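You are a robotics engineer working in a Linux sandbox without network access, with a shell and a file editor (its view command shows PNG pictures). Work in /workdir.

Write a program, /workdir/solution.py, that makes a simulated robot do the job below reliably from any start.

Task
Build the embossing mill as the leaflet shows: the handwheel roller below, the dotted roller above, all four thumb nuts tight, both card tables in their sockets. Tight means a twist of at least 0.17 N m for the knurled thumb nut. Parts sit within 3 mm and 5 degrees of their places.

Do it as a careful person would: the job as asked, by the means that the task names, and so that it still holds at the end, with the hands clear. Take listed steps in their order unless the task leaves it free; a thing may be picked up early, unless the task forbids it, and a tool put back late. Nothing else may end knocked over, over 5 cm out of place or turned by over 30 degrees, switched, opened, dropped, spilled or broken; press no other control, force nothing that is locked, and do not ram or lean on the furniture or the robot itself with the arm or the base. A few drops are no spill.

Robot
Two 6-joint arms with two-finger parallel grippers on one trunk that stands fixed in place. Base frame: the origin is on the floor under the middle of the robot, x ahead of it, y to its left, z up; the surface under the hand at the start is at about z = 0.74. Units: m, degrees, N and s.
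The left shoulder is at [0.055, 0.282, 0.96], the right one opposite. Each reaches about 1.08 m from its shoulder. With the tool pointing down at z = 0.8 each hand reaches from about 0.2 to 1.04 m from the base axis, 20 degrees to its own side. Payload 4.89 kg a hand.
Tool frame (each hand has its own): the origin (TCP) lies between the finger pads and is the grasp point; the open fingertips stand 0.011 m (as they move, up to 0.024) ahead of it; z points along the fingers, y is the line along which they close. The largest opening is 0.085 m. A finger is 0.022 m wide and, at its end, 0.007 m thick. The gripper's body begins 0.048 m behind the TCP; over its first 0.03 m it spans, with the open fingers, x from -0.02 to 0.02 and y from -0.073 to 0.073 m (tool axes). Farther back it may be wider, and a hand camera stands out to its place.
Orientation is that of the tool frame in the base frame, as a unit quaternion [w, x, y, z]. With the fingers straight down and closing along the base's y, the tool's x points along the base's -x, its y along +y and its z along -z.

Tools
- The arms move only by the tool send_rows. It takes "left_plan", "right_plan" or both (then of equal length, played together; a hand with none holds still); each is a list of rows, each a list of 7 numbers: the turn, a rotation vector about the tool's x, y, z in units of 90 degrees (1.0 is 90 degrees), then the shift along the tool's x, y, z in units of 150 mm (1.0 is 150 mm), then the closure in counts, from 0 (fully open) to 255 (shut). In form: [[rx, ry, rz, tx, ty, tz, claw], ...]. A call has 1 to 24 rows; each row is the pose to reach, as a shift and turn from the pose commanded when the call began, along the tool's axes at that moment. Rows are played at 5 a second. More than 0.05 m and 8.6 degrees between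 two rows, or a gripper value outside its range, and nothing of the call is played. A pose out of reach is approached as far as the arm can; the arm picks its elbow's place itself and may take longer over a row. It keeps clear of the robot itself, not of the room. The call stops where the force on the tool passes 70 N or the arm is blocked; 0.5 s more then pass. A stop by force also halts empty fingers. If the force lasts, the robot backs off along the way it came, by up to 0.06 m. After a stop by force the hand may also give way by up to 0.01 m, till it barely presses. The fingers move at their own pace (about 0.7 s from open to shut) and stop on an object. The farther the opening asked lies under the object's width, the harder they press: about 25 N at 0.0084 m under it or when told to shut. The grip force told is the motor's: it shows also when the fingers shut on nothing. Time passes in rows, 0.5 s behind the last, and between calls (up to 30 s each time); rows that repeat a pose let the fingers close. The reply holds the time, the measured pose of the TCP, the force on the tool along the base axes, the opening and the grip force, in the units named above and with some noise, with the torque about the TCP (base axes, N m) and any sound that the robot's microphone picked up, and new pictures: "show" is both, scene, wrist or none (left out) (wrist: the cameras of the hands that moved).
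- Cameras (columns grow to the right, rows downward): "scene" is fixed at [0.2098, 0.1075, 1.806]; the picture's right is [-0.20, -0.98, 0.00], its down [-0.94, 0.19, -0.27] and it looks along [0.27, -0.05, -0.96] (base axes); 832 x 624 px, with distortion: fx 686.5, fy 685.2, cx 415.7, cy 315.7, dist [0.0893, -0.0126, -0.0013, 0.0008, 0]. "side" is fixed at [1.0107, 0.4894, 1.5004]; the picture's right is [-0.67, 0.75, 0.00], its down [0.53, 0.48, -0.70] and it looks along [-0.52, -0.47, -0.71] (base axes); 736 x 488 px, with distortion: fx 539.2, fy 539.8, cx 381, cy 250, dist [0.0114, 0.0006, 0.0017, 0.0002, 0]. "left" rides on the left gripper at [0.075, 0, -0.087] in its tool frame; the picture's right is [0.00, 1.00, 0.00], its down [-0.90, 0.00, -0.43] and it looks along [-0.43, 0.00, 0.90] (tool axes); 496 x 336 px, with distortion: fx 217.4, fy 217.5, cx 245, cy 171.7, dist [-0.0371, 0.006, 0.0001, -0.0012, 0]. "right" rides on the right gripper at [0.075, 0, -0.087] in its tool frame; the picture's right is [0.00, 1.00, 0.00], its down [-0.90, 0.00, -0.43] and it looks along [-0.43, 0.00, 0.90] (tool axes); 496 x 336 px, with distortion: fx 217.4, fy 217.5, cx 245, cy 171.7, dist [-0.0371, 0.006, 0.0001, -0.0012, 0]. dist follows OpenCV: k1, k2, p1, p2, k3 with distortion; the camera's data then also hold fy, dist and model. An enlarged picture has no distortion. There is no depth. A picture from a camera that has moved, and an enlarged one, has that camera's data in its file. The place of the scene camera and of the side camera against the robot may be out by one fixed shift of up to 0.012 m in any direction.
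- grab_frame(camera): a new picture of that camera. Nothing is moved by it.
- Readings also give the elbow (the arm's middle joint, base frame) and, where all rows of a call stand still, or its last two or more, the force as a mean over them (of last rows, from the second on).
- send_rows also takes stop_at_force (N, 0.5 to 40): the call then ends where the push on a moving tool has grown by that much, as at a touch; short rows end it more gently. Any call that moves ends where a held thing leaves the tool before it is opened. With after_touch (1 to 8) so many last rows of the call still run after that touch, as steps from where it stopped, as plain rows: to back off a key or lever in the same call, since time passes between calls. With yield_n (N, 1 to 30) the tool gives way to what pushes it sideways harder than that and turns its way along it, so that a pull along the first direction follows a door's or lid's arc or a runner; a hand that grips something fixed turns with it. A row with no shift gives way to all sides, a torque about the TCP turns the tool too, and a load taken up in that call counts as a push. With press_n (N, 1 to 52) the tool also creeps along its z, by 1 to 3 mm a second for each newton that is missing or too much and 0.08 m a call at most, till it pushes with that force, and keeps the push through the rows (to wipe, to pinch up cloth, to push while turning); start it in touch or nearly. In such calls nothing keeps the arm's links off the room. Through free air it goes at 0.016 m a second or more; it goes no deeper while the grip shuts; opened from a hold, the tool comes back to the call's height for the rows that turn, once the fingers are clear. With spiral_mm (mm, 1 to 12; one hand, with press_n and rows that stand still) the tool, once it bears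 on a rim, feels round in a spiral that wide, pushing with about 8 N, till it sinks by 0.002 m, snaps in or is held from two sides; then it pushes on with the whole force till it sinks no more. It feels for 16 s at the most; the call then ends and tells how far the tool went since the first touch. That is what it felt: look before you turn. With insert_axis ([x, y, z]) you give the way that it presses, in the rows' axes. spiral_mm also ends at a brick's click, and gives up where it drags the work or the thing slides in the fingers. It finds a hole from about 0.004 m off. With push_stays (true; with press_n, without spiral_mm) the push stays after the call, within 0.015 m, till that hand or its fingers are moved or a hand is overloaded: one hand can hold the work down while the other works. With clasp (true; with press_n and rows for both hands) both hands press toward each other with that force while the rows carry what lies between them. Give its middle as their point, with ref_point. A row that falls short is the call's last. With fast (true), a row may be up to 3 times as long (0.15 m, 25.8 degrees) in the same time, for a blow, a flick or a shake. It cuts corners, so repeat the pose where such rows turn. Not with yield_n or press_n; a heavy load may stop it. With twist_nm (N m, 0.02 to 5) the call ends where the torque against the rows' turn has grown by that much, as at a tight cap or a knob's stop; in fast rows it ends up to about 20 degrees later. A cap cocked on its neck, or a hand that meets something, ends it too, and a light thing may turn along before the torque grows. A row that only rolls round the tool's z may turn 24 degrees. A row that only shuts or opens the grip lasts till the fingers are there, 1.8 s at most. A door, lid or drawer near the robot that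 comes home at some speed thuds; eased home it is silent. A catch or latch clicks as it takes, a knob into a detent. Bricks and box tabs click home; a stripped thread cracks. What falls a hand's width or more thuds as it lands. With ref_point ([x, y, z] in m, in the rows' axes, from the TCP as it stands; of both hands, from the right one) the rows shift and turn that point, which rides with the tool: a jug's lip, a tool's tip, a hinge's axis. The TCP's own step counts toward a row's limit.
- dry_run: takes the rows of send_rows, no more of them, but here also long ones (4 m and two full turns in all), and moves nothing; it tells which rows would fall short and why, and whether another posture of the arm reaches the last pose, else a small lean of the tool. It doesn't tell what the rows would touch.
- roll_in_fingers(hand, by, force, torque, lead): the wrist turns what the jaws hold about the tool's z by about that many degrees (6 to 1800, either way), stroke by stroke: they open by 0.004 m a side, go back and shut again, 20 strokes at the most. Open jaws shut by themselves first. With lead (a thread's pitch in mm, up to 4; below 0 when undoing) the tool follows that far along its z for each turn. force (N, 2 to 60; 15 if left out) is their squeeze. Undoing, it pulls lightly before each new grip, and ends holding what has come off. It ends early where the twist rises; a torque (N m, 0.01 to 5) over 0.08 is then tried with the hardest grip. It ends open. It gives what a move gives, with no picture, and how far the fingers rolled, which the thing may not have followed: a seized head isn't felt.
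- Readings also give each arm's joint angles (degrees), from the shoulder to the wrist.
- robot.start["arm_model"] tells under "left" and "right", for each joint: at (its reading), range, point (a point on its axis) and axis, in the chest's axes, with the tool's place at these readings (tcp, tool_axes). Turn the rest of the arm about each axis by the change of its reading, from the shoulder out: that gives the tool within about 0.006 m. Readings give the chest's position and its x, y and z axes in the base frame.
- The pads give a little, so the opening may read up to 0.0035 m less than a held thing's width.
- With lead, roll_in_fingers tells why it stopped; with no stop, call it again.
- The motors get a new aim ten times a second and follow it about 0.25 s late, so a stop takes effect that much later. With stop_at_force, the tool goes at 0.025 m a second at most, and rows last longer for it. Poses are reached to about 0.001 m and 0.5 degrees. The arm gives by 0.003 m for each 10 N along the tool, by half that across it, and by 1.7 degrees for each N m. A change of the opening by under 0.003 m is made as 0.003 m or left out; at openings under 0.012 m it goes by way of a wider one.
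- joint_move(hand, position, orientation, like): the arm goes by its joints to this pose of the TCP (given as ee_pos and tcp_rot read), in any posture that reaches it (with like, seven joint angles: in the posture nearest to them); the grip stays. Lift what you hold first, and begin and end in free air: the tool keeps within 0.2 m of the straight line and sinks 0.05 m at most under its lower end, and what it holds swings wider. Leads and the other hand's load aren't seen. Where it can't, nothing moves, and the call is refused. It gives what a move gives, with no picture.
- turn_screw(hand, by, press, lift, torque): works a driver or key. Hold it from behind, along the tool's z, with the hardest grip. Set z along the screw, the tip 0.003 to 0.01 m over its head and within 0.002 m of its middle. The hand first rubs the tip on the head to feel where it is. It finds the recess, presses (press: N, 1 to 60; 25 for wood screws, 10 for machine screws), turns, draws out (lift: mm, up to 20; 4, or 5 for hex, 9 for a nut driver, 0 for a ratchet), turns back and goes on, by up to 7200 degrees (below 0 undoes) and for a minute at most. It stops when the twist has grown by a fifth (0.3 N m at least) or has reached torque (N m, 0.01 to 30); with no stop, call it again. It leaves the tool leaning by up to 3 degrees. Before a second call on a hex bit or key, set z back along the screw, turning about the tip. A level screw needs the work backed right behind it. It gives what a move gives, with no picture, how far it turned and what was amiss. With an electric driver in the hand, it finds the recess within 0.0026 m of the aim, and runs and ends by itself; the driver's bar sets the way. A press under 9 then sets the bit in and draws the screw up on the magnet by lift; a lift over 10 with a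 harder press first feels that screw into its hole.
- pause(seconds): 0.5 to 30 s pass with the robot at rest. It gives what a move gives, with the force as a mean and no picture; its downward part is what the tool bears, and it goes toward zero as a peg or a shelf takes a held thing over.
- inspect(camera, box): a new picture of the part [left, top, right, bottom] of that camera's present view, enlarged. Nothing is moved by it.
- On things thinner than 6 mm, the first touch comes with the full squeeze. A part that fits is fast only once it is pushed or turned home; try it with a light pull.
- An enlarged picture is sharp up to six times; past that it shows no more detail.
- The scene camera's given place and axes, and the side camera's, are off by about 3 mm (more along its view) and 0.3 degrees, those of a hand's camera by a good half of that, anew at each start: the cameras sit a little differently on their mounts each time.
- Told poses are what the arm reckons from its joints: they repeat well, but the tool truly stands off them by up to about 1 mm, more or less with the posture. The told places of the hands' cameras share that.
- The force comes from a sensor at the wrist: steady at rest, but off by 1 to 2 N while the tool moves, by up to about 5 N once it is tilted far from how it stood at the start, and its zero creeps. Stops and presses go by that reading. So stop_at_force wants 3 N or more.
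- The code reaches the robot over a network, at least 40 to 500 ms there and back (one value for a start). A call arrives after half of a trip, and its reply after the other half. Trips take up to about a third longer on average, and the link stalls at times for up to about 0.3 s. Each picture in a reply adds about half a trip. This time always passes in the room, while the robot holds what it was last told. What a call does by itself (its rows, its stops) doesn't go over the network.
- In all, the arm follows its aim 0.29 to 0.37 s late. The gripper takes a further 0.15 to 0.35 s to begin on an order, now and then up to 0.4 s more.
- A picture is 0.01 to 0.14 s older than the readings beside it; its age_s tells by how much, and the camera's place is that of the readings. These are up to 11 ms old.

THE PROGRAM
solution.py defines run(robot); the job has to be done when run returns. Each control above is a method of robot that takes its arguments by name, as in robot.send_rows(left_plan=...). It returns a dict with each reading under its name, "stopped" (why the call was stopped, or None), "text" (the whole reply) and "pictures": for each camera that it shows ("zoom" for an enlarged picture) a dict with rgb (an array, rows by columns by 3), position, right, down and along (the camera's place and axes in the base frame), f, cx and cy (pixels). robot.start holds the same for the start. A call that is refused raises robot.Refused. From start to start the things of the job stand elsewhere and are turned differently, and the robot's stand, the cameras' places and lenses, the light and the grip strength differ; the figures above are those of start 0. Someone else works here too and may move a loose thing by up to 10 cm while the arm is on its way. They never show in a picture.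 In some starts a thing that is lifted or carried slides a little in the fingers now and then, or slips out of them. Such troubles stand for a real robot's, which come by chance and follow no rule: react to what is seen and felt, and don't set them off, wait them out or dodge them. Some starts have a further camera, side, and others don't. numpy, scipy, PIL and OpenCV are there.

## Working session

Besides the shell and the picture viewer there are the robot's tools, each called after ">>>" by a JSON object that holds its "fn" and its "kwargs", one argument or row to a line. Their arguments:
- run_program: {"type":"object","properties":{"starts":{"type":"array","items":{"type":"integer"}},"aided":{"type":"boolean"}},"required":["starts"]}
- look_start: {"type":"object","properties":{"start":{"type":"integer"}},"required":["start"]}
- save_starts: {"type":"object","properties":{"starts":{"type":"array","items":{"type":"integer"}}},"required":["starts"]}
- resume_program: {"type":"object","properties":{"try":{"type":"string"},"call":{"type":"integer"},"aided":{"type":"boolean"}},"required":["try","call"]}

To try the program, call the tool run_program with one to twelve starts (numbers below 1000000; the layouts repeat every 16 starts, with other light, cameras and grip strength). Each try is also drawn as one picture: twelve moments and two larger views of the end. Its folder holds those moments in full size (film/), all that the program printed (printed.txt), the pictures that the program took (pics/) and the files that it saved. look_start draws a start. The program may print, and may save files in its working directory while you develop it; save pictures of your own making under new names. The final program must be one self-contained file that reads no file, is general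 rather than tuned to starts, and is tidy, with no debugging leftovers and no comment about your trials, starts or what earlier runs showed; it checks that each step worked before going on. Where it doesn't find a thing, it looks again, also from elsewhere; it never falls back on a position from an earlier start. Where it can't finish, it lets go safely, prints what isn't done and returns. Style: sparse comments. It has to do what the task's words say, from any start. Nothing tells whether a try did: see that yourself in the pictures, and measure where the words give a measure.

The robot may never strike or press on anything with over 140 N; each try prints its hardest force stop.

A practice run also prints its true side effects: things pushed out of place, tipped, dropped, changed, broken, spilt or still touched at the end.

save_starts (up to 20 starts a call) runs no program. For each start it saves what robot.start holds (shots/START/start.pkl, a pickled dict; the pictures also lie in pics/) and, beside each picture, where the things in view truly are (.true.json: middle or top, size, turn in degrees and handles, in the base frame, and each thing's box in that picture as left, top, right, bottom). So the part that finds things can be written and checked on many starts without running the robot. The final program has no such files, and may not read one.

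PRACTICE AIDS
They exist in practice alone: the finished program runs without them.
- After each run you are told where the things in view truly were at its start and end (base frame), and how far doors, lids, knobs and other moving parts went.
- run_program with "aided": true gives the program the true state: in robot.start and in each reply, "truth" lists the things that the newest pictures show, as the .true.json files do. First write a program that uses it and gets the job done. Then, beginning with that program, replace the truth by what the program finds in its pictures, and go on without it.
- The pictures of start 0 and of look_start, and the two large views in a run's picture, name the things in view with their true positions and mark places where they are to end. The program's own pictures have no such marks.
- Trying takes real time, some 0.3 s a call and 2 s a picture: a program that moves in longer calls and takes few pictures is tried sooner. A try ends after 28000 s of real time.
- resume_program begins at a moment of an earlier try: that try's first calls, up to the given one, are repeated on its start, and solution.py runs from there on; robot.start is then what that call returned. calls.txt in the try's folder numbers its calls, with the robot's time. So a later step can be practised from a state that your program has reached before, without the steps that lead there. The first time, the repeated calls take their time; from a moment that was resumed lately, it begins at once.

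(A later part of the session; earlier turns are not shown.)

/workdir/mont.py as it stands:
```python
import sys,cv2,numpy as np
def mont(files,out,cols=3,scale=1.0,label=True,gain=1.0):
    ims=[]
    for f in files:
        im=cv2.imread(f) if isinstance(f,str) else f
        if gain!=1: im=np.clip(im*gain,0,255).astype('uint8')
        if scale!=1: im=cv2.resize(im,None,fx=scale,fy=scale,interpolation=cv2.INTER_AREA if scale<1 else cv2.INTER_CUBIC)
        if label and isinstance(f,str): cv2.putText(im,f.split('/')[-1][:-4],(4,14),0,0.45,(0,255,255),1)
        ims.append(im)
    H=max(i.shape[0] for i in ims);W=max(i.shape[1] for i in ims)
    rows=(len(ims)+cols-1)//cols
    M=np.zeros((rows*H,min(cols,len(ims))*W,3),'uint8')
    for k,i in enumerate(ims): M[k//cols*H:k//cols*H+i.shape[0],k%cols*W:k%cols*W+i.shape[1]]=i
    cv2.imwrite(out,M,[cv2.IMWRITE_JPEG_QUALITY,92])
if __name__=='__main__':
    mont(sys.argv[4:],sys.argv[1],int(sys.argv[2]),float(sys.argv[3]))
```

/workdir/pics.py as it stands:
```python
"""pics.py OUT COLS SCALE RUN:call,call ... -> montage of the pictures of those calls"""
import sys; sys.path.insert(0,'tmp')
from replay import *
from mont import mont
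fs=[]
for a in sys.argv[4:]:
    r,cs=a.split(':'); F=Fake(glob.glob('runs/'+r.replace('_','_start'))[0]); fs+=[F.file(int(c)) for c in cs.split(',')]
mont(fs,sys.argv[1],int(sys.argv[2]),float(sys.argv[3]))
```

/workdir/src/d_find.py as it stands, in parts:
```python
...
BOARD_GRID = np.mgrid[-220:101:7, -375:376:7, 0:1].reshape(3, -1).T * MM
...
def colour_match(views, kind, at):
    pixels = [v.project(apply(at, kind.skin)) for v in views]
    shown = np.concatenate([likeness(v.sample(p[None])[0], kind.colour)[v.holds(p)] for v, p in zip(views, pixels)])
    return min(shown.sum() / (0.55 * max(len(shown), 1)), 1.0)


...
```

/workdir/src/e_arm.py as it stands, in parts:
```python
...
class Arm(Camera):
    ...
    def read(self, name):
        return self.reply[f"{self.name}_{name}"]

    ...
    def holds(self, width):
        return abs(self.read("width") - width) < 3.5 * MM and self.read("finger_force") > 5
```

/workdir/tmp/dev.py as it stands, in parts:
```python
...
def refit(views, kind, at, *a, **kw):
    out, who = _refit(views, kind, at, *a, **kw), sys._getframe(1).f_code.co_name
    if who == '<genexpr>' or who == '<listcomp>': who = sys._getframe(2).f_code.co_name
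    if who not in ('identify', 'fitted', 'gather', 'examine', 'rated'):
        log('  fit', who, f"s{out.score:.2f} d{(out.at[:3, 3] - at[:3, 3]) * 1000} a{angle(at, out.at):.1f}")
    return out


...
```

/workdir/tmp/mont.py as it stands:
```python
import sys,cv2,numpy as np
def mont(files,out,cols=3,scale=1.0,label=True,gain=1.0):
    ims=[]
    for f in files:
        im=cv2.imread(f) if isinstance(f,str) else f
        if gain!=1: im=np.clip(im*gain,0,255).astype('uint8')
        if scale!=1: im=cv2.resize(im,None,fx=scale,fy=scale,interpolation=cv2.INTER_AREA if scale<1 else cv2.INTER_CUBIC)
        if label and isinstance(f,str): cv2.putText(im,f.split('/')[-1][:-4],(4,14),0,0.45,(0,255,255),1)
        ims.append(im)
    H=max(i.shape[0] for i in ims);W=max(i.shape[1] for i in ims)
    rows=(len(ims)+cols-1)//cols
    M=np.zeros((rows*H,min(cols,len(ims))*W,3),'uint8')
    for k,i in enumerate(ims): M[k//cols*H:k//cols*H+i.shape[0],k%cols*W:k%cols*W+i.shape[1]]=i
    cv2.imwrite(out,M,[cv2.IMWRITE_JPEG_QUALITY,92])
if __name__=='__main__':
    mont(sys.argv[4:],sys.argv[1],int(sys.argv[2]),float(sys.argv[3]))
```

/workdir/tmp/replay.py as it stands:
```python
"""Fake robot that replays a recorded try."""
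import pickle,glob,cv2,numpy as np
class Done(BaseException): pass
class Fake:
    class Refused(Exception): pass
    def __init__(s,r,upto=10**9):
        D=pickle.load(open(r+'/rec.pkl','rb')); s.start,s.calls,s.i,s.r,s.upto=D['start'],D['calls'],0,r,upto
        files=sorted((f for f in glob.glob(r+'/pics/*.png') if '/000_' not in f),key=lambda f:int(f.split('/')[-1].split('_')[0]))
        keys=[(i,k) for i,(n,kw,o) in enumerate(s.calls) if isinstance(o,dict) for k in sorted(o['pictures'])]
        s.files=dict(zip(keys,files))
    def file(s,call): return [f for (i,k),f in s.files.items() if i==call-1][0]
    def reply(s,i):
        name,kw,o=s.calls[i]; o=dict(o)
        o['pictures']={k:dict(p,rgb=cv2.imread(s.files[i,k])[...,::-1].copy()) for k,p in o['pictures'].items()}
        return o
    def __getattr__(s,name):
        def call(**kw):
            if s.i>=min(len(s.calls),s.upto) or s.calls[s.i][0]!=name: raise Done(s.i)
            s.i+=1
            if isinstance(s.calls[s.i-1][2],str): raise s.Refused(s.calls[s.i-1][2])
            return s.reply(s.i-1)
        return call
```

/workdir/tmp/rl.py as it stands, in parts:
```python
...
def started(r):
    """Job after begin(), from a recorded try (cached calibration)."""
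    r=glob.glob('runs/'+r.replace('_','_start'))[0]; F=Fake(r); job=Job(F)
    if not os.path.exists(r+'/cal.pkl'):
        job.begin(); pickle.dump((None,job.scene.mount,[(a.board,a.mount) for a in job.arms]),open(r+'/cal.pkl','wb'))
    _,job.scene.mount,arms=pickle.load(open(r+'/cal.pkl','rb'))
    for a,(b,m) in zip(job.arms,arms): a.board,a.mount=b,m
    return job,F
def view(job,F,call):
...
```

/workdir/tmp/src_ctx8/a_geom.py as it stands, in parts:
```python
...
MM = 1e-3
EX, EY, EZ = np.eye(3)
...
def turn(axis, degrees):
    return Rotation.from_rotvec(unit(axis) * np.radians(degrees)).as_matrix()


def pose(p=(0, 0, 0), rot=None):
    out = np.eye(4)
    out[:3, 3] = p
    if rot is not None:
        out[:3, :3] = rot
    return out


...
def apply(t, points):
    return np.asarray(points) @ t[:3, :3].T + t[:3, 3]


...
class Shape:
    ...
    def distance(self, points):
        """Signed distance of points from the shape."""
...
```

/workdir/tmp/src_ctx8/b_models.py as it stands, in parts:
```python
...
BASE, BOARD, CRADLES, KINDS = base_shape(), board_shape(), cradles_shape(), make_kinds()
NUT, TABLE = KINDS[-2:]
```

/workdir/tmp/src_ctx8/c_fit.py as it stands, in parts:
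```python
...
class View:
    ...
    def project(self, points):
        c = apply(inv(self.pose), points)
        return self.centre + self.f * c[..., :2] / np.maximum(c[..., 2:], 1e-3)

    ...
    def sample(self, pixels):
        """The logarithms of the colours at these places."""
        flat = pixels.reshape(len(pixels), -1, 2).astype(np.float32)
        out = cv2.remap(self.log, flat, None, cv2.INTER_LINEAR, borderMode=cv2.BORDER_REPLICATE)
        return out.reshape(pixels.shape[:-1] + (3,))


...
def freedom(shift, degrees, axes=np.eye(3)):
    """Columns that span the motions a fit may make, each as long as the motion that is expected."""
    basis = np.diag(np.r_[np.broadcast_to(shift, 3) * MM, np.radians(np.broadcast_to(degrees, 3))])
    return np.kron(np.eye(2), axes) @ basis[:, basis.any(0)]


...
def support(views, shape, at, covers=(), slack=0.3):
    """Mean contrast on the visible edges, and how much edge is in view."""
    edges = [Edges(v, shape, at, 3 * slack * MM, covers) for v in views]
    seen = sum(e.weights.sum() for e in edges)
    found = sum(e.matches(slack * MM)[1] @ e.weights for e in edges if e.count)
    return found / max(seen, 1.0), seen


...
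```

>>> {"fn": "run_program", "kwargs": {
  "starts": [266,309,311,329,348,362,364,371]
}}

```text
start 266: the program ran to its end; ended at 1131 s after 624 calls; force stops 0; side effects: none; picture: runs/028_start266/film.png
truly, at the start (base frame, m): lower bearing block middle [0.252, 0.135, 0.758], turned -135.0 degrees; lower bearing block middle [0.41, -0.21, 0.759], turned -2.0 degrees; spacer block middle [0.351, 0.303, 0.762], turned 68.0 degrees; spacer block middle [0.253, -0.135, 0.762], turned -49.0 degrees; bearing cap middle [0.577, 0.281, 0.757], turned -82.0 degrees; bearing cap middle [0.482, -0.166, 0.757], turned -63.0 degrees; handwheel roller middle [0.337, -0.091, 0.775], turned -90.0 degrees; dotted roller middle [0.337, 0.155, 0.775], turned -90.0 degrees; card table middle [0.564, 0.388, 0.772], turned -18.0 degrees; card table middle [0.526, -0.352, 0.77], turned -52.0 degrees; knurled thumb nut middle [0.444, -0.076, 0.755], turned 97.0 degrees; knurled thumb nut middle [0.406, 0.225, 0.755], turned -92.0 degrees; knurled thumb nut middle [0.343, -0.251, 0.755], turned -57.0 degrees; knurled thumb nut middle [0.382, 0.082, 0.755], turned -98.0 degrees; embossing mill leaflet middle [0.706, -0.021, 0.873], turned -92.0 degrees; mill base middle [0.482, 0.04, 0.796], turned -90.0 degrees
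truly, at the end (base frame, m): lower bearing block middle [0.481, 0.111, 0.776], turned -90.0 degrees; lower bearing block middle [0.482, -0.03, 0.776], turned -90.0 degrees; spacer block middle [0.481, 0.11, 0.8], turned 90.0 degrees; spacer block middle [0.482, -0.03, 0.8], turned -90.0 degrees; bearing cap middle [0.482, 0.11, 0.821], turned -90.0 degrees; bearing cap middle [0.483, -0.03, 0.821], turned -90.0 degrees; handwheel roller middle [0.482, 0.024, 0.786], turned -90.0 degrees; dotted roller middle [0.482, 0.04, 0.812], turned 90.0 degrees; card table middle [0.44, 0.041, 0.79], turned -90.0 degrees; card table middle [0.524, 0.041, 0.79], turned -90.0 degrees; knurled thumb nut middle [0.454, -0.03, 0.835], turned 43.0 degrees; knurled thumb nut middle [0.453, 0.11, 0.835], turned -103.0 degrees; knurled thumb nut middle [0.51, -0.029, 0.835], turned -62.0 degrees; knurled thumb nut middle [0.509, 0.111, 0.835], turned -110.0 degrees; embossing mill leaflet middle [0.706, -0.021, 0.873], turned -92.0 degrees
the bearing cap has moved; trying again
all parts are fitted and the nuts are tight
clock 1130.6 calls 624

start 309: the program ran to its end; ended at 1321 s after 653 calls; force stops 0; side effects: none; picture: runs/028_start309/film.png
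truly, at the start (base frame, m): lower bearing block middle [0.627, 0.248, 0.759], turned 77.0 degrees; lower bearing block middle [0.481, -0.237, 0.759], turned -41.0 degrees; spacer block middle [0.552, 0.185, 0.762], turned -90.0 degrees; spacer block middle [0.636, -0.369, 0.75], turned 75.0 degrees; bearing cap middle [0.483, -0.067, 0.757], turned 179.0 degrees; bearing cap middle [0.585, -0.203, 0.757], turned -21.0 degrees; handwheel roller middle [0.437, -0.091, 0.775], turned -90.0 degrees; dotted roller middle [0.437, 0.155, 0.775], turned -90.0 degrees; card table middle [0.589, 0.386, 0.772], turned 173.0 degrees; card table middle [0.555, -0.317, 0.772], turned 88.0 degrees; knurled thumb nut middle [0.389, 0.1, 0.755], turned 11.0 degrees; knurled thumb nut middle [0.483, 0.376, 0.755], turned 162.0 degrees; knurled thumb nut middle [0.673, -0.205, 0.755], turned 90.0 degrees; knurled thumb nut middle [0.385, -0.013, 0.755], turned -26.0 degrees; mill base middle [0.582, 0.04, 0.796], turned -90.0 degrees; grey work board middle [0.522, 0.04, 0.759], turned -90.0 degrees
truly, at the end (base frame, m): lower bearing block middle [0.582, 0.111, 0.776], turned 90.0 degrees; lower bearing block middle [0.581, -0.03, 0.776], turned -90.0 degrees; spacer block middle [0.582, 0.111, 0.8], turned -90.0 degrees; spacer block middle [0.582, -0.03, 0.8], turned -90.0 degrees; bearing cap middle [0.582, -0.03, 0.821], turned 89.0 degrees; bearing cap middle [0.582, 0.111, 0.821], turned -90.0 degrees; handwheel roller middle [0.582, 0.026, 0.786], turned -90.0 degrees; dotted roller middle [0.582, 0.041, 0.812], turned -90.0 degrees; card table middle [0.624, 0.041, 0.79], turned 90.0 degrees; card table middle [0.54, 0.04, 0.79], turned 90.0 degrees; knurled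 thumb nut middle [0.554, 0.11, 0.835], turned 10.0 degrees; knurled thumb nut middle [0.61, 0.11, 0.835], turned 159.0 degrees; knurled thumb nut middle [0.61, -0.03, 0.835], turned 89.0 degrees; knurled thumb nut middle [0.554, -0.03, 0.835], turned -26.0 degrees
the fingers missed the lower block; trying again
all parts are fitted and the nuts are tight
clock 1320.7 calls 653

start 311: the program ran to its end; ended at 1372 s after 740 calls; force stops 0; side effects: none; picture: runs/028_start311/film.png
truly, at the start (base frame, m): lower bearing block middle [0.552, 0.183, 0.759], turned -99.0 degrees; lower bearing block middle [0.698, -0.227, 0.757], turned 78.0 degrees; spacer block middle [0.358, 0.103, 0.762], turned -118.0 degrees; spacer block middle [0.659, -0.295, 0.762], turned -109.0 degrees; bearing cap middle [0.355, 0.197, 0.756], turned 123.0 degrees; bearing cap middle [0.519, -0.126, 0.757], turned -90.0 degrees; handwheel roller middle [0.437, -0.091, 0.775], turned -90.0 degrees; dotted roller middle [0.437, 0.155, 0.775], turned -90.0 degrees; card table middle [0.574, 0.356, 0.772], turned -45.0 degrees; card table middle [0.537, -0.318, 0.772], turned 131.0 degrees; knurled thumb nut middle [0.439, 0.293, 0.755], turned -23.0 degrees; knurled thumb nut middle [0.686, 0.409, 0.755], turned 126.0 degrees; knurled thumb nut middle [0.623, -0.085, 0.755], turned 2.0 degrees; knurled thumb nut middle [0.482, 0.094, 0.755], turned 92.0 degrees; mill base middle [0.582, 0.04, 0.796], turned -90.0 degrees; grey work board middle [0.522, 0.04, 0.759], turned -90.0 degrees
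truly, at the end (base frame, m): lower bearing block middle [0.582, 0.11, 0.776], turned -90.0 degrees; lower bearing block middle [0.582, -0.03, 0.776], turned 90.0 degrees; spacer block middle [0.582, 0.111, 0.8], turned 90.0 degrees; spacer block middle [0.582, -0.03, 0.8], turned 90.0 degrees; bearing cap middle [0.582, 0.11, 0.821], turned 90.0 degrees; bearing cap middle [0.581, -0.03, 0.821], turned 90.0 degrees; handwheel roller middle [0.582, 0.024, 0.786], turned -90.0 degrees; dotted roller middle [0.582, 0.039, 0.812], turned 90.0 degrees; card table middle [0.54, 0.04, 0.79], turned -90.0 degrees; card table middle [0.624, 0.04, 0.79], turned 90.0 degrees; knurled thumb nut middle [0.61, 0.11, 0.835], turned -30.0 degrees; knurled thumb nut middle [0.554, 0.11, 0.835], turned 112.0 degrees; knurled thumb nut middle [0.61, -0.03, 0.835], turned 36.0 degrees; knurled thumb nut middle [0.554, -0.03, 0.835], turned 78.0 degrees
the spacer block has moved; trying again
the base has moved; trying again
the card table doesn't sit in the fingers as it should; trying again
all parts are fitted and the nuts are tight
clock 1372.2 calls 740

start 329: the program ran to its end; ended at 1274 s after 657 calls; force stops 0; side effects: none; picture: runs/028_start329/film.png
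truly, at the start (base frame, m): lower bearing block middle [0.387, 0.298, 0.759], turned 26.0 degrees; lower bearing block middle [0.528, -0.256, 0.759], turned 85.0 degrees; spacer block middle [0.236, 0.146, 0.753], turned -4.0 degrees; spacer block middle [0.452, -0.227, 0.762], turned -13.0 degrees; bearing cap middle [0.516, 0.163, 0.757], turned 17.0 degrees; bearing cap middle [0.27, -0.226, 0.757], turned 162.0 degrees; handwheel roller middle [0.337, -0.141, 0.775], turned -90.0 degrees; dotted roller middle [0.337, 0.105, 0.775], turned -90.0 degrees; card table middle [0.58, 0.346, 0.772], turned 93.0 degrees; card table middle [0.565, -0.354, 0.772], turned 126.0 degrees; knurled thumb nut middle [0.6, 0.252, 0.746], turned 178.0 degrees; knurled thumb nut middle [0.48, 0.256, 0.755], turned -26.0 degrees; knurled thumb nut middle [0.372, -0.343, 0.755], turned -32.0 degrees; knurled thumb nut middle [0.57, -0.049, 0.755], turned 0.0 degrees; embossing mill leaflet middle [0.748, -0.027, 0.873], turned -83.0 degrees; mill base middle [0.482, -0.01, 0.796], turned -90.0 degrees
truly, at the end (base frame, m): lower bearing block middle [0.482, 0.06, 0.776], turned 90.0 degrees; lower bearing block middle [0.482, -0.079, 0.776], turned 90.0 degrees; spacer block middle [0.482, 0.061, 0.8], turned 90.0 degrees; spacer block middle [0.482, -0.079, 0.8], turned -90.0 degrees; bearing cap middle [0.482, 0.061, 0.821], turned -91.0 degrees; bearing cap middle [0.482, -0.079, 0.821], turned 90.0 degrees; handwheel roller middle [0.482, -0.025, 0.786], turned -90.0 degrees; dotted roller middle [0.482, -0.009, 0.812], turned -90.0 degrees; card table middle [0.44, -0.009, 0.79], turned 89.0 degrees; card table middle [0.525, -0.009, 0.79], turned 90.0 degrees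; knurled thumb nut middle [0.51, 0.061, 0.835], turned -179.0 degrees; knurled thumb nut middle [0.454, 0.061, 0.835], turned -41.0 degrees; knurled thumb nut middle [0.454, -0.079, 0.835], turned -6.0 degrees; knurled thumb nut middle [0.51, -0.079, 0.835], turned 2.0 degrees
stopped in row 5 (left hand): the held thing left the tool; the commanded pose is now the measured one; trying again
stopped in row 6 (right hand): the held thing left the tool; the commanded pose is now the measured one; trying again
all parts are fitted and the nuts are tight
clock 1274.0 calls 657

start 348: the program ran to its end; ended at 1250 s after 654 calls; force stops 0; side effects: none; picture: runs/028_start348/film.png
truly, at the start (base frame, m): lower bearing block middle [0.571, 0.205, 0.759], turned -179.0 degrees; lower bearing block middle [0.46, -0.18, 0.759], turned 173.0 degrees; spacer block middle [0.275, -0.017, 0.75], turned 9.0 degrees; spacer block middle [0.515, -0.188, 0.762], turned 26.0 degrees; bearing cap middle [0.502, 0.24, 0.757], turned -90.0 degrees; bearing cap middle [0.436, -0.284, 0.757], turned 104.0 degrees; handwheel roller middle [0.33, 0.199, 0.767], turned 90.0 degrees; dotted roller middle [0.387, 0.155, 0.775], turned -90.0 degrees; card table middle [0.6, 0.353, 0.772], turned -117.0 degrees; card table middle [0.328, -0.154, 0.772], turned -44.0 degrees; knurled thumb nut middle [0.446, 0.336, 0.755], turned -37.0 degrees; knurled thumb nut middle [0.43, 0.23, 0.755], turned 150.0 degrees; knurled thumb nut middle [0.387, -0.041, 0.755], turned 91.0 degrees; knurled thumb nut middle [0.632, -0.234, 0.755], turned -96.0 degrees; mill base middle [0.532, 0.04, 0.796], turned -90.0 degrees; grey work board middle [0.472, 0.04, 0.759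], turned -90.0 degrees
truly, at the end (base frame, m): lower bearing block middle [0.531, 0.111, 0.776], turned -90.0 degrees; lower bearing block middle [0.532, -0.03, 0.776], turned 90.0 degrees; spacer block middle [0.531, 0.111, 0.8], turned 90.0 degrees; spacer block middle [0.531, -0.03, 0.8], turned 90.0 degrees; bearing cap middle [0.531, 0.11, 0.821], turned -90.0 degrees; bearing cap middle [0.531, -0.03, 0.821], turned -91.0 degrees; handwheel roller middle [0.531, 0.025, 0.786], turned -90.0 degrees; dotted roller middle [0.531, 0.04, 0.812], turned -90.0 degrees; card table middle [0.573, 0.041, 0.79], turned -90.0 degrees; card table middle [0.489, 0.04, 0.79], turned -90.0 degrees; knurled thumb nut middle [0.503, 0.11, 0.835], turned -52.0 degrees; knurled thumb nut middle [0.559, 0.11, 0.835], turned 124.0 degrees; knurled thumb nut middle [0.504, -0.03, 0.835], turned 130.0 degrees; knurled thumb nut middle [0.56, -0.03, 0.835], turned -107.0 degrees
the lower block has moved; trying again
all parts are fitted and the nuts are tight
clock 1250.1 calls 654

start 362: the program ran to its end; ended at 1210 s after 662 calls; force stops 0; side effects: none; picture: runs/028_start362/film.png
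truly, at the start (base frame, m): lower bearing block middle [0.252, 0.135, 0.758], turned -135.0 degrees; lower bearing block middle [0.41, -0.21, 0.759], turned -2.0 degrees; spacer block middle [0.351, 0.303, 0.762], turned 68.0 degrees; spacer block middle [0.253, -0.135, 0.762], turned -49.0 degrees; bearing cap middle [0.577, 0.281, 0.757], turned -82.0 degrees; bearing cap middle [0.482, -0.166, 0.757], turned -63.0 degrees; handwheel roller middle [0.337, -0.091, 0.775], turned -90.0 degrees; dotted roller middle [0.337, 0.155, 0.775], turned -90.0 degrees; card table middle [0.564, 0.388, 0.772], turned -18.0 degrees; card table middle [0.526, -0.353, 0.77], turned -52.0 degrees; knurled thumb nut middle [0.444, -0.076, 0.755], turned 97.0 degrees; knurled thumb nut middle [0.406, 0.225, 0.755], turned -92.0 degrees; knurled thumb nut middle [0.343, -0.251, 0.755], turned -57.0 degrees; knurled thumb nut middle [0.382, 0.082, 0.755], turned -98.0 degrees; mill base middle [0.482, 0.04, 0.796], turned -90.0 degrees; embossing mill leaflet middle [0.706, -0.021, 0.873], turned -92.0 degrees
truly, at the end (base frame, m): lower bearing block middle [0.482, 0.109, 0.776], turned -91.0 degrees; lower bearing block middle [0.481, -0.031, 0.776], turned -90.0 degrees; spacer block middle [0.482, 0.109, 0.8], turned -90.0 degrees; spacer block middle [0.481, -0.031, 0.8], turned -90.0 degrees; bearing cap middle [0.482, 0.109, 0.821], turned -90.0 degrees; bearing cap middle [0.482, -0.031, 0.821], turned -90.0 degrees; handwheel roller middle [0.481, 0.022, 0.786], turned -90.0 degrees; dotted roller middle [0.482, 0.039, 0.812], turned -90.0 degrees; card table middle [0.524, 0.04, 0.79], turned -90.0 degrees; card table middle [0.439, 0.039, 0.79], turned -90.0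 degrees; knurled thumb nut middle [0.453, -0.031, 0.835], turned 23.0 degrees; knurled thumb nut middle [0.454, 0.109, 0.835], turned -115.0 degrees; knurled thumb nut middle [0.509, -0.031, 0.835], turned -29.0 degrees; knurled thumb nut middle [0.51, 0.109, 0.835], turned -120.0 degrees; embossing mill leaflet middle [0.706, -0.021, 0.873], turned -92.0 degrees
stopped in row 5 (left hand): the held thing left the tool; the commanded pose is now the measured one; trying again
stopped in row 4 (left hand): the held thing left the tool; the commanded pose is now the measured one; trying again
all parts are fitted and the nuts are tight
clock 1209.7 calls 662

start 364: the program ran to its end; ended at 1729 s after 840 calls; force stops 0; side effects: none; picture: runs/028_start364/film.png
truly, at the start (base frame, m): lower bearing block middle [0.571, 0.205, 0.759], turned -179.0 degrees; lower bearing block middle [0.46, -0.18, 0.759], turned 173.0 degrees; spacer block middle [0.275, -0.017, 0.75], turned 9.0 degrees; spacer block middle [0.515, -0.188, 0.762], turned 26.0 degrees; bearing cap middle [0.502, 0.24, 0.757], turned -90.0 degrees; bearing cap middle [0.436, -0.284, 0.757], turned 104.0 degrees; handwheel roller middle [0.33, 0.199, 0.767], turned 90.0 degrees; dotted roller middle [0.387, 0.155, 0.775], turned -90.0 degrees; card table middle [0.6, 0.353, 0.772], turned -117.0 degrees; card table middle [0.328, -0.154, 0.772], turned -44.0 degrees; knurled thumb nut middle [0.446, 0.336, 0.755], turned -37.0 degrees; knurled thumb nut middle [0.43, 0.23, 0.755], turned 150.0 degrees; knurled thumb nut middle [0.387, -0.041, 0.755], turned 91.0 degrees; knurled thumb nut middle [0.632, -0.234, 0.755], turned -96.0 degrees; embossing mill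 leaflet middle [0.772, 0.106, 0.873], turned -87.0 degrees; mill base middle [0.532, 0.04, 0.796], turned -90.0 degrees
truly, at the end (base frame, m): lower bearing block middle [0.531, 0.111, 0.776], turned -90.0 degrees; lower bearing block middle [0.531, -0.03, 0.776], turned 90.0 degrees; spacer block middle [0.532, 0.111, 0.8], turned 90.0 degrees; spacer block middle [0.532, -0.03, 0.8], turned -90.0 degrees; bearing cap middle [0.532, 0.111, 0.821], turned -90.0 degrees; bearing cap middle [0.532, -0.03, 0.821], turned 90.0 degrees; handwheel roller middle [0.531, 0.026, 0.786], turned -90.0 degrees; dotted roller middle [0.532, 0.039, 0.812], turned 90.0 degrees; card table middle [0.489, 0.04, 0.79], turned -90.0 degrees; card table middle [0.574, 0.04, 0.79], turned -90.0 degrees; knurled thumb nut middle [0.504, 0.11, 0.835], turned -54.0 degrees; knurled thumb nut middle [0.56, 0.11, 0.835], turned 155.0 degrees; knurled thumb nut middle [0.504, -0.03, 0.835], turned 42.0 degrees; knurled thumb nut middle [0.56, -0.03, 0.835], turned -113.0 degrees
stopped in row 5 (right hand): the held thing left the tool; the commanded pose is now the measured one; trying again
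the spacer block has moved; trying again
the spacer block has moved; trying again
stopped in row 5 (right hand): the held thing left the tool; the commanded pose is now the measured one; trying again
the spacer block has slid in the fingers; trying again
all parts are fitted and the nuts are tight
clock 1729.4 calls 840

start 371: the program ran to its end; ended at 1114 s after 589 calls; force stops 0; side effects: none; picture: runs/028_start371/film.png
truly, at the start (base frame, m): lower bearing block middle [0.605, 0.331, 0.759], turned -13.0 degrees; lower bearing block middle [0.679, -0.209, 0.759], turned 77.0 degrees; spacer block middle [0.516, 0.014, 0.762], turned -56.0 degrees; spacer block middle [0.776, -0.286, 0.762], turned 15.0 degrees; bearing cap middle [0.672, 0.213, 0.757], turned -65.0 degrees; bearing cap middle [0.747, -0.12, 0.757], turned 124.0 degrees; handwheel roller middle [0.49, -0.149, 0.767], turned 99.0 degrees; dotted roller middle [0.537, 0.155, 0.775], turned -90.0 degrees; card table middle [0.732, 0.354, 0.772], turned -92.0 degrees; card table middle [0.653, -0.299, 0.772], turned 165.0 degrees; knurled thumb nut middle [0.556, 0.272, 0.755], turned -95.0 degrees; knurled thumb nut middle [0.718, 0.266, 0.755], turned -178.0 degrees; knurled thumb nut middle [0.557, -0.243, 0.755], turned 96.0 degrees; knurled thumb nut middle [0.592, -0.065, 0.755], turned -100.0 degrees; mill base middle [0.682, 0.04, 0.796], turned -90.0 degrees; grey work board middle [0.622, 0.04, 0.759], turned -90.0 degrees
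truly, at the end (base frame, m): lower bearing block middle [0.682, 0.11, 0.776], turned -90.0 degrees; lower bearing block middle [0.682, -0.03, 0.776], turned 90.0 degrees; spacer block middle [0.682, -0.03, 0.8], turned -90.0 degrees; spacer block middle [0.683, 0.11, 0.8], turned -90.0 degrees; bearing cap middle [0.683, 0.11, 0.821], turned -90.0 degrees; bearing cap middle [0.682, -0.03, 0.821], turned 90.0 degrees; handwheel roller middle [0.682, 0.024, 0.786], turned -90.0 degrees; dotted roller middle [0.682, 0.041, 0.812], turned -90.0 degrees; card table middle [0.724, 0.04, 0.79], turned -90.0 degrees; card table middle [0.64, 0.04, 0.79], turned 90.0 degrees; knurled thumb nut middle [0.71, 0.11, 0.835], turned -116.0 degrees; knurled thumb nut middle [0.654, 0.11, 0.835], turned 101.0 degrees; knurled thumb nut middle [0.654, -0.03, 0.835], turned 86.0 degrees; knurled thumb nut middle [0.71, -0.03, 0.835], turned -112.0 degrees
all parts are fitted and the nuts are tight
clock 1114.3 calls 589
```

```bash
cd /workdir; grep -n "TROUBLE" runs/028_start311/log.txt | cut -c1-120; grep -B14 "TROUBLE aim the base has moved" runs/028_start311/log.txt | cut -c1-190 | head -40; grep -B8 "TROUBLE feel_load" runs/028_start311/log.txt | cut -c1-190 | head -30; grep -B9 -A2 "TROUBLE pick" runs/028_start309/log.txt | cut -c1-190
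```

```text
205: 132    241    TROUBLE pick the spacer block has moved
206: 132    241   TROUBLE fit_one the spacer block has moved
989: 614   1119     TROUBLE aim the base has moved
990: 614   1119    TROUBLE insert the base has moved
991: 614   1119   TROUBLE fit_one the base has moved
1051: 660   1216      TROUBLE feel_load the card table doesn't sit in the fingers as it should
1052: 660   1216     TROUBLE aim the card table doesn't sit in the fingers as it should
1053: 660   1216    TROUBLE insert the card table doesn't sit in the fingers as it should
1054: 660   1216   TROUBLE fit_one the card table doesn't sit in the fingers as it should
 610   1116        fit feel_load s0.52 d[ 0.1  0.9 -0.4] a0.6
 610   1116     = feel_load . cpu 0.3
 610   1116        held [ 14.  -53.   36.4] [   0.3 -179.4    0. ]
 611   1116    = aim [55.5 53.2 78.3] z[  0.6   0.  -57.3] h90.2 cpu 0.4
 611   1116       drift [0.1 0.2] 0.02 [0.58, 93.05]
 612   1119    - send r 9  [55.7 53.2 93.8] z[  0.5   0.1 -57.3] h90.2 w4.8 g27 [ 0.2  0.  -0.3] 
 612   1119    aim [42.  -0.  41.5]
 612   1119     feel_load
 613   1119        fit feel_load s0.46 d[-0.4  0.   0.2] a0.5
 613   1119        fit feel_load s0.46 d[-0.4  0.   0.1] a0.5
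 613   1119        fit feel_load s0.46 d[-0.4  0.   0.1] a0.5
 613   1119        fit feel_load s0.46 d[-0.4  0.   0.1] a0.5
 613   1119     = feel_load . cpu 0.3
 613   1119        held [ 14.4 -52.9  36.2] [   0.1 -179.8    0. ]
 614   1119     TROUBLE aim the base has moved
 658   1213       drift [-0.4 -0.2] 0.04 [0.6, 91.12]
 659   1216    - send r 9  [ 55.1 -54.4  92.9] z[  1.   -0.3 -57.3] h89.6 w4.8 g27 [ 0.1  0.3 -0.1] 
 659   1216    aim [42.   0.  41.5]
 659   1216     feel_load
 660   1216        fit feel_load s0.23 d[ 0.1  1.  -0.3] a0.5
 660   1216        fit feel_load s0.23 d[ 0.1  1.  -0.3] a0.5
 660   1216        fit feel_load s0.23 d[ 0.1  1.  -0.3] a0.5
 660   1216        fit feel_load s0.23 d[ 0.1  1.  -0.3] a0.5
 660   1216      TROUBLE feel_load the card table doesn't sit in the fingers as it should
  48     91   = examine <lower block [ 45.7 207.8  10.8] z[-0.  -0.  57.3] h-102.6 s0.73> cpu 4.1
  48     91   plan lower block [ 45.7 207.8  10.8] z[-0.  -0.  57.3] h-102.6 . . 0.0000
  49     91   = plan <cost 0 w20/36 at[-0.   0.  18.5] tilt0 goal [ 0. 70. 28.] z[ 0.  -0.  57.3] h-90.0> cpu 4.7
  49     91   pick <lower block [ 45.7 207.8  10.8] z[-0.  -0.  57.3] h-102.6 s0.73> <cost 0 w20/36 at[-0.   0.  18.5] tilt0 goal [ 0. 70. 28.] z[ 0.  -0.  57.3] h-90.0>
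  50    102    - send l 4  [ 45.4 207.9 117.8] z[ -0.1   0.2 -57.3] h77.7 w85.2 g0 [-0.1 -0.3 -0.4] 
  51    104    - send l 3  [ 45.5 207.9  75. ] z[  0.4  -0.1 -57.3] h77.3 w36.7 g0 [ 0.3 -0.2  0.6] 
  52    104      fit pick s0.86 d[-0.1  0.   0.4] a0.0
  53    108    - send l 11 {'stop_at_force': 6} [ 45.4 207.5  28.9] z[ -0.2   0.1 -57.3] h77.3 w36.7 g0 [0.  0.3 0.5] 
  54    109    - send l 1  [ 45.3 207.5  28.8] z[ -0.2   0.1 -57.3] h77.3 w9.2 g0 [0.1 0.3 0.4] 
  54    109    TROUBLE pick the fingers missed the lower block
  54    109   TROUBLE fit_one the fingers missed the lower block
  54    109  clear_hand
```

```bash
cd /workdir && python3 pics.py tmp/a.jpg 3 0.8 028_311:610,613,614,657,660,658; sed -n '1055,1200p' runs/028_start311/log.txt | grep -v "fit settled\| - send" | cut -c1-150 | head -60
```

```text
 660   1216  clear_hand
 660   1216   plan card table None . .
 661   1216   = plan <cost 1 w5/0 at[ 13.2 -54.1  36.4] tilt1 goal [-20.  240.   27.5] z[ 0.1 -0.  57.3] h89.9> cpu 0.0
 661   1216   lay_down [-20.  240.   27.5] z[ 0.1 -0.  57.3] h89.9 0.0250
 668   1235  search card table 2
 668   1235   search_mill card table
 676   1241      identified <card table [-22.9 -21.8  39. ] z[57.  -3.1 -5. ] h-92.7 s0.34>
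 680   1274   survey
 713   1300       <card table [-20.8 239.8  24. ] z[-1.1 -2.4 57.2] h89.8 s0.67>
 713   1300  fit_one card table 4.0000
 713   1300   examine <card table [-20.8 239.8  24. ] z[-1.1 -2.4 57.2] h89.8 s0.67>
 718   1336      identified <card table [-20.1 239.3  23. ] z[ 0.   0.  57.3] h89.6 s0.63>
 718   1336   = examine <card table [-20.1 239.3  23. ] z[ 0.   0.  57.3] h89.6 s0.63> cpu 3.5
 718   1336   plan card table [-20.1 239.3  23. ] z[ 0.   0.  57.3] h89.6 . . 4.0000
 719   1336   = plan <cost 14 w5/20 at[ 14.  -54.   35.6] tilt0 goal [41.8 -0.2 41.5] z[ 0.   0.  57.3] h90.0> cpu 1.4
 719   1336   pick <card table [-20.1 239.3  23. ] z[ 0.   0.  57.3] h89.6 s0.63> <cost 14 w5/20 at[ 14.  -54.   35.6] tilt0 goal [41.8 -0.2 41.5] z[ 
 722   1344      fit pick s0.62 d[0.1 0.1 0.3] a0.1
 725   1350   insert [42.  -0.  41.5]
 727   1354    aim [42.  -0.  41.5]
 727   1354     feel_load
 728   1354        fit feel_load s0.50 d[ 0.4 -1.   0.3] a0.5
 728   1354        fit feel_load s0.50 d[ 0.4 -1.   0.3] a0.3
 728   1354        fit feel_load s0.49 d[ 0.4 -0.9  0.3] a0.5
 728   1354        fit feel_load s0.49 d[ 0.5 -1.   0.3] a0.8
 728   1354     = feel_load . cpu 0.2
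 728   1354        held [13.9 53.5 34.9] [   0.2 -179.5    0. ]
 729   1354    = aim [ 55.7 -53.5  77. ] z[  0.5  -0.  -57.3] h90.1 cpu 0.3
 729   1354       drift [ 0. -0.] -0.02 [0.75, 107.06]
 730   1357    aim [42.  -0.  41.5]
 730   1357     feel_load
 731   1357        fit feel_load s0.58 d[-0.1  0.1 -0.2] a0.3
 731   1357        fit feel_load s0.59 d[-0.1  0.1 -0.2] a0.3
 731   1357        fit feel_load s0.58 d[-0.1  0.1 -0.1] a0.3
 731   1357        fit feel_load s0.58 d[-0.1  0.1 -0.1] a0.3
 731   1357     = feel_load . cpu 0.3
 731   1357        held [14.  53.6 35. ] [   0.1 -179.8    0. ]
 732   1357    = aim [ 55.8 -54.1  76.9] z[  0.2  -0.  -57.3] h90.0 cpu 0.5
 732   1357       drift [-0.  -0.4] -0.05 [0.45, 48.22]
 733   1359    lower [ 55.8 -54.1  76.9] z[  0.2  -0.  -57.3] h90.0 3
 734   1363    = lower True cpu 0.0
 738   1368   seen_in_place card table [42.   0.  41.5]
 739   1368   = seen_in_place True cpu 0.3
 739   1368  clear_hand
```

View /workdir/tmp/a.jpg

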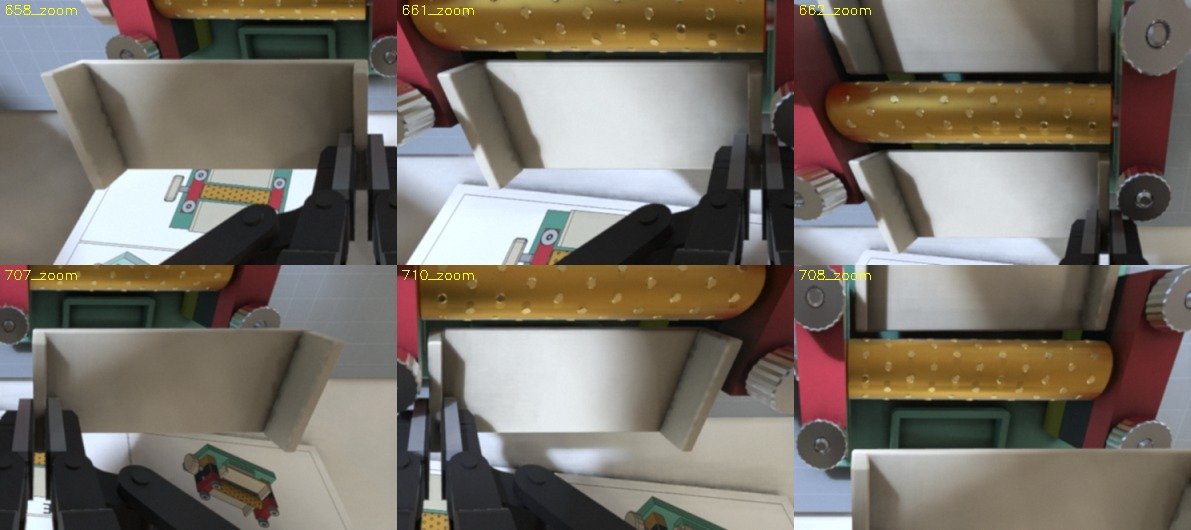

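```bash
cd /workdir && cat > tmp/t56.py <<'E'
exec(open('tmp/rl.py').read())
job,F=started('028_311')
for c in (655,657,658,660):
    if F.calls[c-1][0]!='inspect': continue
    v=view(job,F,c); print(c,job.arm.tint)
B=job.arm.board; arm=job.arm
held=pose(np.array([13.2,-54.1,36.4])*MM)
for rot in (turn(EY,180),turn(EX,180)):
  for p in ([13.2,-54.1,36.4],[13.2,54.1,36.4]):
    at=arm.at@pose(np.array(p)*MM,rot); f=refit([v],TABLE,at,freedom(1,1))
    L=v.sample(v.project(apply(f.at,TABLE.skin))[None])[0]
    print(f.score,colour_match([v],TABLE,f.at),support([v],TABLE.shape,f.at),np.percentile(np.c_[L[:,0]-L[:,1],L[:,1]-L[:,2],L[:,1]],[10,50,90],axis=0).T.ravel())
px=v.project(apply(B,BOARD_GRID[BASE.distance(BOARD_GRID)>.012])); print(v.holds(px).sum())
E
python3 tmp/t56.py 2>&1 | head
```

```text
657 [ 0.01  0.   -0.03]
658 [ 0.08  0.   -0.12]
660 [ 0.04  0.   -0.09]
0.15533419474324123 0.30184308 (np.float64(0.5146190408464434), np.float64(71.59041510142093)) [-0.09 -0.03  0.78 -0.28 -0.13 -0.07  4.15  4.26  4.65]
0.2203520412691799 0.39708376 (np.float64(0.5549258465097276), np.float64(215.90335683613296)) [-0.07 -0.06  0.01 -0.1  -0.09  0.02  4.42  5.43  5.55]
0.14760411296626902 0.29667124 (np.float64(0.4975342814123262), np.float64(74.79428619482773)) [-0.09 -0.03  0.79 -0.28 -0.12 -0.07  4.15  4.27  4.73]
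0.19950712510268503 0.4118999 (np.float64(0.48435828165607897), np.float64(263.2117644312618)) [-0.07 -0.06  0.02 -0.1  -0.09  0.02  4.41  5.43  5.55]
230
```

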